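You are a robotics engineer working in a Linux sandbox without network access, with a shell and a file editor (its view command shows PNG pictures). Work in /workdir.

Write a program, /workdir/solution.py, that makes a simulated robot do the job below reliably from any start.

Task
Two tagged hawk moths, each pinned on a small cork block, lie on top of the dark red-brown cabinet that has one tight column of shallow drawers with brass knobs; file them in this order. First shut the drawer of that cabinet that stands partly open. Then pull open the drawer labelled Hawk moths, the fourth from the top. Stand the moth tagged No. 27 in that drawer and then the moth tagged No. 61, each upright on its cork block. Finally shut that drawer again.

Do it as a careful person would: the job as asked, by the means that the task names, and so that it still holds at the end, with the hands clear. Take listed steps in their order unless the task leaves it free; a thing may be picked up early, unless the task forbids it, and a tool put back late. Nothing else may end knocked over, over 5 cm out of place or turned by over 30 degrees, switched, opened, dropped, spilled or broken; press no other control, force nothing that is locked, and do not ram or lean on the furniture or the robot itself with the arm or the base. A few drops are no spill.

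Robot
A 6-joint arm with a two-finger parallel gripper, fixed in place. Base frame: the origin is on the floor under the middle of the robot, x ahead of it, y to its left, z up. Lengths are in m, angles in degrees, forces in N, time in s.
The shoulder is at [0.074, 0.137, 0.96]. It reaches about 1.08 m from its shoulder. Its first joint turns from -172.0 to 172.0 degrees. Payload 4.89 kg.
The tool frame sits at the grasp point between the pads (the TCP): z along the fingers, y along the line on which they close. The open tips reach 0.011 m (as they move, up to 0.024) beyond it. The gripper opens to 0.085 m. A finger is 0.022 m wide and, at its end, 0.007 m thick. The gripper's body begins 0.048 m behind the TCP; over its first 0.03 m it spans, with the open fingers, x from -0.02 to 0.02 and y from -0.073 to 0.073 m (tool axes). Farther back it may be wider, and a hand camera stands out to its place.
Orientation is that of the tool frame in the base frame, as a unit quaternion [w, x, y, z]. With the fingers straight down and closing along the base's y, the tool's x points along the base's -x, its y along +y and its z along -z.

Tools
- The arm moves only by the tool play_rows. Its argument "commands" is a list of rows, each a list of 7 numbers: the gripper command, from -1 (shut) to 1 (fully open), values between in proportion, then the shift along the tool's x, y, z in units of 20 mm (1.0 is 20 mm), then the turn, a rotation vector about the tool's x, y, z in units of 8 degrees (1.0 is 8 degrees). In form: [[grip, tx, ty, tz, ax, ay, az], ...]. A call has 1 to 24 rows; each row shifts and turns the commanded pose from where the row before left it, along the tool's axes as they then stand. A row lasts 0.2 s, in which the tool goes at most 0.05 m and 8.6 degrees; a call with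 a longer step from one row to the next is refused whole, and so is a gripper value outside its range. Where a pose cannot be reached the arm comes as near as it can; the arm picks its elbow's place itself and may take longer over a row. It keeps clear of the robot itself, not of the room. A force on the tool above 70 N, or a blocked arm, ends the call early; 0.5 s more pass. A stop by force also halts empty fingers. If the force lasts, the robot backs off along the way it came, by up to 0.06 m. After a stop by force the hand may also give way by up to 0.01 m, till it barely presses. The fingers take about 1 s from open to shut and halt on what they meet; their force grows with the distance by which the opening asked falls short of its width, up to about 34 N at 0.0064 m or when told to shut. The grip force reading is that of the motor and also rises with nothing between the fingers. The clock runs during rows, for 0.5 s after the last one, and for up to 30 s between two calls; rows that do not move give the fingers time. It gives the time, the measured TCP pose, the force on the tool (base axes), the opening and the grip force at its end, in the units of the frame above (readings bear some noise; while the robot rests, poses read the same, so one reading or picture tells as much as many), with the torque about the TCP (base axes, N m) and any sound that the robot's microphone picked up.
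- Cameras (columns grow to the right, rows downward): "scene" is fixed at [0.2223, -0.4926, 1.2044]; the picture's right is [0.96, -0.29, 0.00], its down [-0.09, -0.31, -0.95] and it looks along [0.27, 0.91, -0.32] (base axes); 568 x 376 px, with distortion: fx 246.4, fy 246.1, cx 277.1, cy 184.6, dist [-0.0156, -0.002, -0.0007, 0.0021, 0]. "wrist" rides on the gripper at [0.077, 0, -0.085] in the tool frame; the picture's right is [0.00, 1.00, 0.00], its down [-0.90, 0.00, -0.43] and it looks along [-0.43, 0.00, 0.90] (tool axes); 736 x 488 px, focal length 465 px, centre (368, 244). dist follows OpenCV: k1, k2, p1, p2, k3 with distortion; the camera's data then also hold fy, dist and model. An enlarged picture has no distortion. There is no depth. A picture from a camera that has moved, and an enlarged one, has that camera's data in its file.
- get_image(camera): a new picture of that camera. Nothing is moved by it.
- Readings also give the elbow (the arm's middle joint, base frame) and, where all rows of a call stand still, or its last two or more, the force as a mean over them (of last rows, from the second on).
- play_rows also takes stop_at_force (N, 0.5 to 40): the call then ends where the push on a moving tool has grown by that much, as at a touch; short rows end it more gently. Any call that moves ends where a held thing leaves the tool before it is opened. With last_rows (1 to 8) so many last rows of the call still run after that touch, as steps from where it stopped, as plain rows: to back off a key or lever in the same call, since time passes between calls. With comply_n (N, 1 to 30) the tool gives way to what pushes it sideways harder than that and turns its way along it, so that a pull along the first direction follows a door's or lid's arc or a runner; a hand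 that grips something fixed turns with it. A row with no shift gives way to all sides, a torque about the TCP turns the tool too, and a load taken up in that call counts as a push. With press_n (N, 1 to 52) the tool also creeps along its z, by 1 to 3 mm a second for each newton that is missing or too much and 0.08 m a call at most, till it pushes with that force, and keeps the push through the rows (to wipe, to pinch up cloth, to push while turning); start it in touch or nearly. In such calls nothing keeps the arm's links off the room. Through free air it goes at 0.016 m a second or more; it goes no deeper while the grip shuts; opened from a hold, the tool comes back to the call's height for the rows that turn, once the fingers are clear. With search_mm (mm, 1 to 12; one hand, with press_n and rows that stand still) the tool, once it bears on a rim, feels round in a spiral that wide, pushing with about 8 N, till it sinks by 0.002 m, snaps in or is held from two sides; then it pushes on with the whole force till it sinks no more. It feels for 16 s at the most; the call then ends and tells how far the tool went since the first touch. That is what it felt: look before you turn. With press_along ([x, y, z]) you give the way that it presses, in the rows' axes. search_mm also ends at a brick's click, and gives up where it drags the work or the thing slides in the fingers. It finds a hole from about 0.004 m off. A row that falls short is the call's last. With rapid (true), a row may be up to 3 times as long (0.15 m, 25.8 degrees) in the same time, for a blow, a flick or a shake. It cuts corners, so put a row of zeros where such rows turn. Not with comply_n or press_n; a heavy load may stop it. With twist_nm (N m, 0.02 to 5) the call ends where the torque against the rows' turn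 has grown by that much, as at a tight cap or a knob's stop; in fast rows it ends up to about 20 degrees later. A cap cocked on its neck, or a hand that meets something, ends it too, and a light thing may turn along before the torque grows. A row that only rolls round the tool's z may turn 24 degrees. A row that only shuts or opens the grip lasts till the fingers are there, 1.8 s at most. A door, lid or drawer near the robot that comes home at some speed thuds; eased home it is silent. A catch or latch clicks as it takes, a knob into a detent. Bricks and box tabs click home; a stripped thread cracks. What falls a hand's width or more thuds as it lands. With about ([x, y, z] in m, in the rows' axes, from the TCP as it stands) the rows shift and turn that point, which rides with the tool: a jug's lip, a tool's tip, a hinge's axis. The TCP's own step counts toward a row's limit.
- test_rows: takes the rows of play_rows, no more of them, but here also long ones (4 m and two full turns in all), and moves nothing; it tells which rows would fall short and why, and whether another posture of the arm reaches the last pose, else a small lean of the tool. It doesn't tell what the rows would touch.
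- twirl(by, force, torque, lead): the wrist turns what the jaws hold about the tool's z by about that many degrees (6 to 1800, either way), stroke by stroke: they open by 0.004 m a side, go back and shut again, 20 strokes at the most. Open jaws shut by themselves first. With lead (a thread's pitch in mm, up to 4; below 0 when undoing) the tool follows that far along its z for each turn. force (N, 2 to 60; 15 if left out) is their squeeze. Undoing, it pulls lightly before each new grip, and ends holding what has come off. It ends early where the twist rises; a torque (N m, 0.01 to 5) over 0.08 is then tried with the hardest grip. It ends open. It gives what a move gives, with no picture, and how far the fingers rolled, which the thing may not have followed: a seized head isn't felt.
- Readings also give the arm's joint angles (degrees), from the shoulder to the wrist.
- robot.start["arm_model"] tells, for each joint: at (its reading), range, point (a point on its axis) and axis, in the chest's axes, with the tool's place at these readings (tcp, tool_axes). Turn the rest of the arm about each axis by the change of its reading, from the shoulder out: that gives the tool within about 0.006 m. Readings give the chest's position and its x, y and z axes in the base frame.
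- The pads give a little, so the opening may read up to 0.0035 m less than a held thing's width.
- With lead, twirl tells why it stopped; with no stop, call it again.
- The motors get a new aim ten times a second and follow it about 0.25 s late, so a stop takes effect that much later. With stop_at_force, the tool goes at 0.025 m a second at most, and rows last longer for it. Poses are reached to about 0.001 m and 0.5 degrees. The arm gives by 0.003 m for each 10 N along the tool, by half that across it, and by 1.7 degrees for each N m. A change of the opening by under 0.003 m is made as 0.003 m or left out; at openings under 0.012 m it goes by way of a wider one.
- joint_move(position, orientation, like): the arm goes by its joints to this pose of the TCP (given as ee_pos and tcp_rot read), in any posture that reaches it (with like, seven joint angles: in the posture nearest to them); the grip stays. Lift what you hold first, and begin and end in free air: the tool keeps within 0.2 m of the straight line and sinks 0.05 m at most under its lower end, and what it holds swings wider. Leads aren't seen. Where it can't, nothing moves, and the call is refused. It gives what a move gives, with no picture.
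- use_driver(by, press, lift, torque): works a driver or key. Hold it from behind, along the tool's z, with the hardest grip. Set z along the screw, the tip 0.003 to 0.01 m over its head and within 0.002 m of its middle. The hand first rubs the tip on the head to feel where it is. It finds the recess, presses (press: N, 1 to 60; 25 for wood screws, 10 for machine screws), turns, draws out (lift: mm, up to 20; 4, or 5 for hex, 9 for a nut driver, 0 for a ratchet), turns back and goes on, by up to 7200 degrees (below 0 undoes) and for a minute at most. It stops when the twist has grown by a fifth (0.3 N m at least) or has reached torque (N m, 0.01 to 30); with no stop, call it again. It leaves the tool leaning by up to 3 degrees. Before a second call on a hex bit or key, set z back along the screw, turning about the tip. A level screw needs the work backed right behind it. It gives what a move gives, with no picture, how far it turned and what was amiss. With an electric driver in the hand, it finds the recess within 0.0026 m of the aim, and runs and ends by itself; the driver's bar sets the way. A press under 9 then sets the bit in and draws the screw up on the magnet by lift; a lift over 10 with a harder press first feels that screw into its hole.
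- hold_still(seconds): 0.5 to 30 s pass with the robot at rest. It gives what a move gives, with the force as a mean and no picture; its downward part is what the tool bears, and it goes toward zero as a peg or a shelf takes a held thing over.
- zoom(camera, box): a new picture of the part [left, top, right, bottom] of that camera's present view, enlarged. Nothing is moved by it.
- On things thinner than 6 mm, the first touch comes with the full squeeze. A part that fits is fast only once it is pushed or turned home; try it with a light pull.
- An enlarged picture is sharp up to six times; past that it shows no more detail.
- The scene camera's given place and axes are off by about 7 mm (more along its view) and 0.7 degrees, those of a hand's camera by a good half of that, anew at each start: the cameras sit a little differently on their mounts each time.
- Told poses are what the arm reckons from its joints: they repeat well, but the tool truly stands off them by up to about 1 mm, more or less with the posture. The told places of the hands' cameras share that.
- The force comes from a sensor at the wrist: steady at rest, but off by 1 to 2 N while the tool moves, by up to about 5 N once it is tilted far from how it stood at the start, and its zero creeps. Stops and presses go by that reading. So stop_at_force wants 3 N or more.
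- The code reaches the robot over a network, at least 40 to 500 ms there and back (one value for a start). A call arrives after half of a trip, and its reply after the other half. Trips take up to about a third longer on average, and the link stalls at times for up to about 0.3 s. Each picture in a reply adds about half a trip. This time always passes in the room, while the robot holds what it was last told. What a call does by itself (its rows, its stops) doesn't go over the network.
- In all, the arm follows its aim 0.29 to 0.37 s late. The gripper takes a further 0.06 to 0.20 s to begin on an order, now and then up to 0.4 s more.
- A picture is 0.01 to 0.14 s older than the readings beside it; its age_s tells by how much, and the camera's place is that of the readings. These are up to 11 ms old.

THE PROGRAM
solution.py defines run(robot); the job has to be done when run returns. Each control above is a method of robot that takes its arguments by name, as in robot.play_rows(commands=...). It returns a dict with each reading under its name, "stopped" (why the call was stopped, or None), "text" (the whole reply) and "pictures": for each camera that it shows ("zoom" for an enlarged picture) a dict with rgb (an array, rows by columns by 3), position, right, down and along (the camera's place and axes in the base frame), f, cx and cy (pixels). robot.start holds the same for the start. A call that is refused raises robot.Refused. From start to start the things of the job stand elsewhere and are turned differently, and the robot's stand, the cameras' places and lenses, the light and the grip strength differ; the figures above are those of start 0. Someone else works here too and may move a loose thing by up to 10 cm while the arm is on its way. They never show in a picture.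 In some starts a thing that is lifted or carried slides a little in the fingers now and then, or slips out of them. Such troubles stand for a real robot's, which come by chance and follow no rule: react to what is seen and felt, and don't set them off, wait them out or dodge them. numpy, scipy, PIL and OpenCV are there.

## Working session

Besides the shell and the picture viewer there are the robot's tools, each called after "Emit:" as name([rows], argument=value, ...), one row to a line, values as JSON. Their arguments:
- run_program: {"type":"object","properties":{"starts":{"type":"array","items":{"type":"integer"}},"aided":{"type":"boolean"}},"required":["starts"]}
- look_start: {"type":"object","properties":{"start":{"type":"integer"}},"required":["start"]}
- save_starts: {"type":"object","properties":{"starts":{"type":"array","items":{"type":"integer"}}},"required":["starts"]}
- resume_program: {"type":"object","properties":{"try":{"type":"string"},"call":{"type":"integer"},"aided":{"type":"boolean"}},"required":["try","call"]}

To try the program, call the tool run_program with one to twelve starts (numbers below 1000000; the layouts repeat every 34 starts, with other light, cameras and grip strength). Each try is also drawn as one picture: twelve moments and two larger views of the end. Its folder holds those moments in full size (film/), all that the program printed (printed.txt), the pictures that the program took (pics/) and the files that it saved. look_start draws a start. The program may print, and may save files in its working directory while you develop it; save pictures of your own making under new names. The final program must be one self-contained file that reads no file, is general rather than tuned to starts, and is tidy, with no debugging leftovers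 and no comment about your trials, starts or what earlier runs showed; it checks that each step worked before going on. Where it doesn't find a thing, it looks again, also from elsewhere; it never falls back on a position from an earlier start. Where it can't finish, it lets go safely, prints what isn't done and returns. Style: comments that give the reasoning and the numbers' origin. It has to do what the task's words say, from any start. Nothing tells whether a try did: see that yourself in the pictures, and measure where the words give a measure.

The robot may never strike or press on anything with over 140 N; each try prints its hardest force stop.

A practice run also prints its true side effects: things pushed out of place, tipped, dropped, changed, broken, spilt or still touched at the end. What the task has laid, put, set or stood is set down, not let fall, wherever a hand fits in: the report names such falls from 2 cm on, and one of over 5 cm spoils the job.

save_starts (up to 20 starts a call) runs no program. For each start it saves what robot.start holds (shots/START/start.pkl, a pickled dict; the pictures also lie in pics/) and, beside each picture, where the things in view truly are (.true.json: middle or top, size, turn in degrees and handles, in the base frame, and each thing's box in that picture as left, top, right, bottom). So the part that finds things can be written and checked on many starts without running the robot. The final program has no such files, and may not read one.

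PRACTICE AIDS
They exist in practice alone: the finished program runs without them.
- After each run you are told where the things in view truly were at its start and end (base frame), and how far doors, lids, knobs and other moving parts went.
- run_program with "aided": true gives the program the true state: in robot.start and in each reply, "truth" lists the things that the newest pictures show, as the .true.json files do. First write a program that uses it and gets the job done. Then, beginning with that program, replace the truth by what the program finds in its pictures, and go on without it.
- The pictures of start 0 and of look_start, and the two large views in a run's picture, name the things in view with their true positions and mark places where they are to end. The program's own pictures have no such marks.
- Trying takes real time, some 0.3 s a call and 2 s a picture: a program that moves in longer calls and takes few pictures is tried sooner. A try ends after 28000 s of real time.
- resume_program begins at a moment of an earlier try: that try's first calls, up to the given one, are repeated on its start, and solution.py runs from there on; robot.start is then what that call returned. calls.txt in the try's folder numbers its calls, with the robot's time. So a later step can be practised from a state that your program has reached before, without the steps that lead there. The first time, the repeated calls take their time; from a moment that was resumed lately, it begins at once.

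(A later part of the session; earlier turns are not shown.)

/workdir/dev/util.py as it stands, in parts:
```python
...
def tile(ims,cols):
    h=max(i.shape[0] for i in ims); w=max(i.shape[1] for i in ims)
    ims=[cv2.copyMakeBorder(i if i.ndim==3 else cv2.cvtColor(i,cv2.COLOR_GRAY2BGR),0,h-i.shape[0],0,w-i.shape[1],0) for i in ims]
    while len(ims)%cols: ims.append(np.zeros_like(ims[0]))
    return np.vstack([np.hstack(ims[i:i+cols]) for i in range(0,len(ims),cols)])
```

Emit:
run_program(starts=[0,5], aided=true)

```text
start 0: the program ran to its end; ended at 56 s after 36 calls; force stops 0; side effects: none; picture: runs/005_start0/film.png
truly, at the start (base frame, m): browns drawer middle [0.965, -0.003, 0.691], slid to 0.12 (shut 0.0, open 0.346); hawk moths drawer middle [1.05, -0.088, 0.625], slid to 0.0 (shut 0.0, open 0.346); pinned hawk moth middle [0.764, -0.153, 0.9], turned -112.0 degrees; pinned hawk moth middle [0.829, -0.228, 0.9], turned -54.0 degrees; relaxing chamber switch middle [0.916, -0.082, 0.947], turned to -0.0 degrees (shut 0.0, open 50.0)
truly, at the end (base frame, m): browns drawer middle [0.965, -0.003, 0.691], slid to 0.12 (shut 0.0, open 0.346); hawk moths drawer middle [1.05, -0.088, 0.625], slid to 0.0 (shut 0.0, open 0.346); pinned hawk moth middle [0.764, -0.153, 0.9], turned -112.0 degrees; pinned hawk moth middle [0.829, -0.228, 0.9], turned -54.0 degrees; relaxing chamber switch middle [0.916, -0.082, 0.947], turned to -0.0 degrees (shut 0.0, open 50.0); screen microscope middle [0.717, -0.462, 1.053], turned -135.0 degrees; ammonites drawer middle [0.749, -0.415, 0.788], slid to 0.0 (shut 0.0, open 0.314); relaxing chamber middle [1.08, -0.09, 0.978], turned -135.0 degrees; pinned butterfly middle [0.791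, -0.076, 0.692], turned -136.0 degrees; whites drawer middle [1.05, -0.088, 0.823], slid to 0.0 (shut 0.0, open 0.346); cowries drawer middle [0.749, -0.415, 0.678], slid to 0.0 (shut 0.0, open 0.314); relaxing chamber door middle [1.032, 0.008, 0.982], turned to 0.0 degrees (shut 0.0, open 110.0); blues drawer middle [1.05, -0.088, 0.757], slid to 0.0 (shut 0.0, open 0.346); pinned butterfly middle [0.872, 0.0, 0.692], turned -128.0 degrees; small bones drawer middle [0.749, -0.415, 0.568], slid to 0.0 (shut 0.0, open 0.314)
truly, parts that move: browns drawer slides from 0 (shut) to 346 (open) mm: 120 at the start, 120 to 120 on the way, 120 at the end; hawk moths drawer slides from 0 (shut) to 346 (open) mm: 0 at the start, 0 to 0 on the way, 0 at the end; relaxing chamber switch turns from 0 (shut) to 50 (open) degrees: -0 at the start, -0 to -0 on the way, -0 at the end; screen microscope focus turns from 0 (shut) to 180 (open) degrees: 0 at the start, 0 to 0 on the way, 0 at the end; screen microscope lamp turns from 0 (shut) to 50 (open) degrees: -0 at the start, -0 to -0 on the way, -0 at the end; little bird turns from 0 (shut) to 360 (open) degrees: 0 at the start, 0 to 0 on the way, 0 at the end; cordless feather dryer switch turns from 0 (shut) to 50 (open) degrees: -0 at the start, -0 to -0 on the way, -0 at the end; winding crank turns from 0 (shut) to 360 (open) degrees: 0 at the start, 0 to 0 on the way, 0 at the end
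labels [-0.03  0.4   1.03] [ 17.  25.  92. 135. 103.  33.]
labels [0.08 0.44 1.03] [ 34.  49.  58. 113. 137.  -9.]
labels [-0.05  0.25  1.05] [ -8.  31. 106. 187.  56.  75.]
top [-0.21 -0.04  1.36] [-30.  32.  37.  81.  71.  73.]
top [-0.05  0.14  1.24] [ -3.  35.  44.  93. 102.  41.]
tag 0 d 0.18 facing 0.59 [-15.  25.  92. 133. 107.   7.]
tag 1 d 0.18 facing 0.60 [-36.  36.  72. 113.  67. -36.]
t 55.5 2

start 5: the program ran to its end; ended at 51 s after 33 calls; force stops 0; side effects: none; picture: runs/005_start5/film.png
truly, at the start (base frame, m): browns drawer middle [0.73, -0.735, 0.691], slid to 0.12 (shut 0.0, open 0.346); hawk moths drawer middle [0.73, -0.855, 0.625], slid to 0.0 (shut 0.0, open 0.346); pinned hawk moth middle [0.695, -0.714, 0.9], turned -119.0 degrees; pinned hawk moth middle [0.536, -0.761, 0.9], turned -20.0 degrees; cordless feather dryer switch middle [0.574, 0.17, 1.011], turned to -0.0 degrees (shut 0.0, open 50.0); cordless feather dryer middle [0.574, 0.194, 0.91], turned -180.0 degrees; cotton wadding middle [0.635, 0.185, 0.839]; winding crank middle [0.705, 0.23, 0.879], turned to 0.0 degrees (shut 0.0, open 360.0); cotton wadding middle [0.668, 0.213, 0.838]; pheasant feather middle [0.547, 0.291, 0.822], turned -32.0 degrees; little bird middle [0.814, 0.271, 0.953], turned to 0.0 degrees (shut 0.0, open 360.0); glass eye card middle [0.634, 0.295, 0.823], turned -115.0 degrees; clockwork singing bird middle [0.814, 0.27, 0.959], turned -90.0 degrees; clockwork singing bird catch middle [0.715, 0.305, 0.844], turned to -0.0 degrees (shut 0.0, open 50.0); leg wire middle [0.83, 0.171, 0.822], turned 0.0 degrees; leg wire middle [0.842, 0.149, 0.822], turned 0.0 degrees
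truly, at the end (base frame, m): browns drawer middle [0.73, -0.735, 0.691], slid to 0.12 (shut 0.0, open 0.346); hawk moths drawer middle [0.73, -0.855, 0.625], slid to 0.0 (shut 0.0, open 0.346); pinned hawk moth middle [0.695, -0.714, 0.9], turned -119.0 degrees; pinned hawk moth middle [0.536, -0.761, 0.9], turned -20.0 degrees; relaxing chamber switch middle [0.64, -0.756, 0.947], turned to -0.0 degrees (shut 0.0, open 50.0); relaxing chamber middle [0.75, -0.877, 0.978], turned -180.0 degrees; relaxing chamber door middle [0.785, -0.774, 0.982], turned to 0.0 degrees (shut 0.0, open 110.0); whites drawer middle [0.73, -0.855, 0.823], slid to 0.0 (shut 0.0, open 0.346); pinned butterfly middle [0.528, -0.759, 0.692], turned 174.0 degrees; screen microscope middle [0.23, -0.884, 1.053], turned -180.0 degrees; ammonites drawer middle [0.286, -0.873, 0.788], slid to 0.0 (shut 0.0, open 0.314); pinned butterfly middle [0.642, -0.757, 0.692], turned -177.0 degrees; blues drawer middle [0.73, -0.855, 0.757], slid to 0.0 (shut 0.0, open 0.346); screen microscope focus middle [0.194, -0.904, 1.071], turned to 0.0 degrees (shut 0.0, open 180.0); glass water dish middle [0.845, -0.924, 0.922], turned 180.0 degrees; pinned butterfly middle [0.759, -0.759, 0.692], turned 174.0 degrees
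truly, parts that move: browns drawer slides from 0 (shut) to 346 (open) mm: 120 at the start, 120 to 120 on the way, 120 at the end; hawk moths drawer slides from 0 (shut) to 346 (open) mm: 0 at the start, 0 to 0 on the way, 0 at the end; cordless feather dryer switch turns from 0 (shut) to 50 (open) degrees: -0 at the start, -0 to -0 on the way, -0 at the end; winding crank turns from 0 (shut) to 360 (open) degrees: 0 at the start, 0 to 0 on the way, 0 at the end; little bird turns from 0 (shut) to 360 (open) degrees: 0 at the start, 0 to 0 on the way, 0 at the end; clockwork singing bird catch turns from 0 (shut) to 50 (open) degrees: -0 at the start, -0 to -0 on the way, -0 at the end; relaxing chamber door turns from 0 (shut) to 110 (open) degrees: 0 at the start, 0 to 0 on the way, 0 at the end; whites drawer slides from 0 (shut) to 346 (open) mm: 0 at the start, 0 to 0 on the way, 0 at the end
labels [-0.03  0.4   1.03] [-33.  32.  80. 132. 101.  28.]
labels [0.08 0.43 1.03] [-17.  56.  46. 114. 136. -18.]
labels [-0.05  0.25  1.04] [-56.  39.  91. 179.  54.  72.]
top [-0.33  0.01  1.32] [-86.  25.  63. 108.  53.  75.]
top [-0.05  0.    1.23] [ -50.   49.   28.   94.  104. -142.]
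tag 0 d 0.24 facing 0.62 [-60.  38.  74. 150.  87. -92.]
tag 1 d 0.18 facing 0.49 [ -75.   61.   24.   85.   67. -128.]
t 50.7 2
```

```bash
cd /workdir/dev; ls ../runs ../runs/005_start5/pics; cat > sheet.py <<'E'
import sys,glob,cv2,json
from util import tile
ims=[]
for d in sys.argv[2:]:
    for f in sorted(glob.glob(f'../runs/{d}/pics/*.png')):
        if '/000_' in f: continue
        im=cv2.imread(f); s=float(sys.argv[1]); im=cv2.resize(im,None,fx=s,fy=s,interpolation=cv2.INTER_AREA)
        cv2.putText(im,f.split('/')[-1][:-4],(3,14),0,0.5,(0,255,255)); ims.append(im)
cv2.imwrite('t.png',tile(ims,int(1900//ims[0].shape[1])))
E
python3 sheet.py 0.64 005_start5
```

```text
../runs:
003_start0
004_start0
005_start0
005_start5

../runs/005_start5/pics:
000_scene.json
000_scene.png
000_wrist.json
000_wrist.png
003_wrist.json
003_wrist.png
007_wrist.json
007_wrist.png
011_wrist.json
011_wrist.png
014_wrist.json
014_wrist.png
019_wrist.json
019_wrist.png
023_wrist.json
023_wrist.png
028_wrist.json
028_wrist.png
032_wrist.json
032_wrist.png
033_zoom.json
033_zoom.png
040_wrist.json
040_wrist.png
041_zoom.json
041_zoom.png
```

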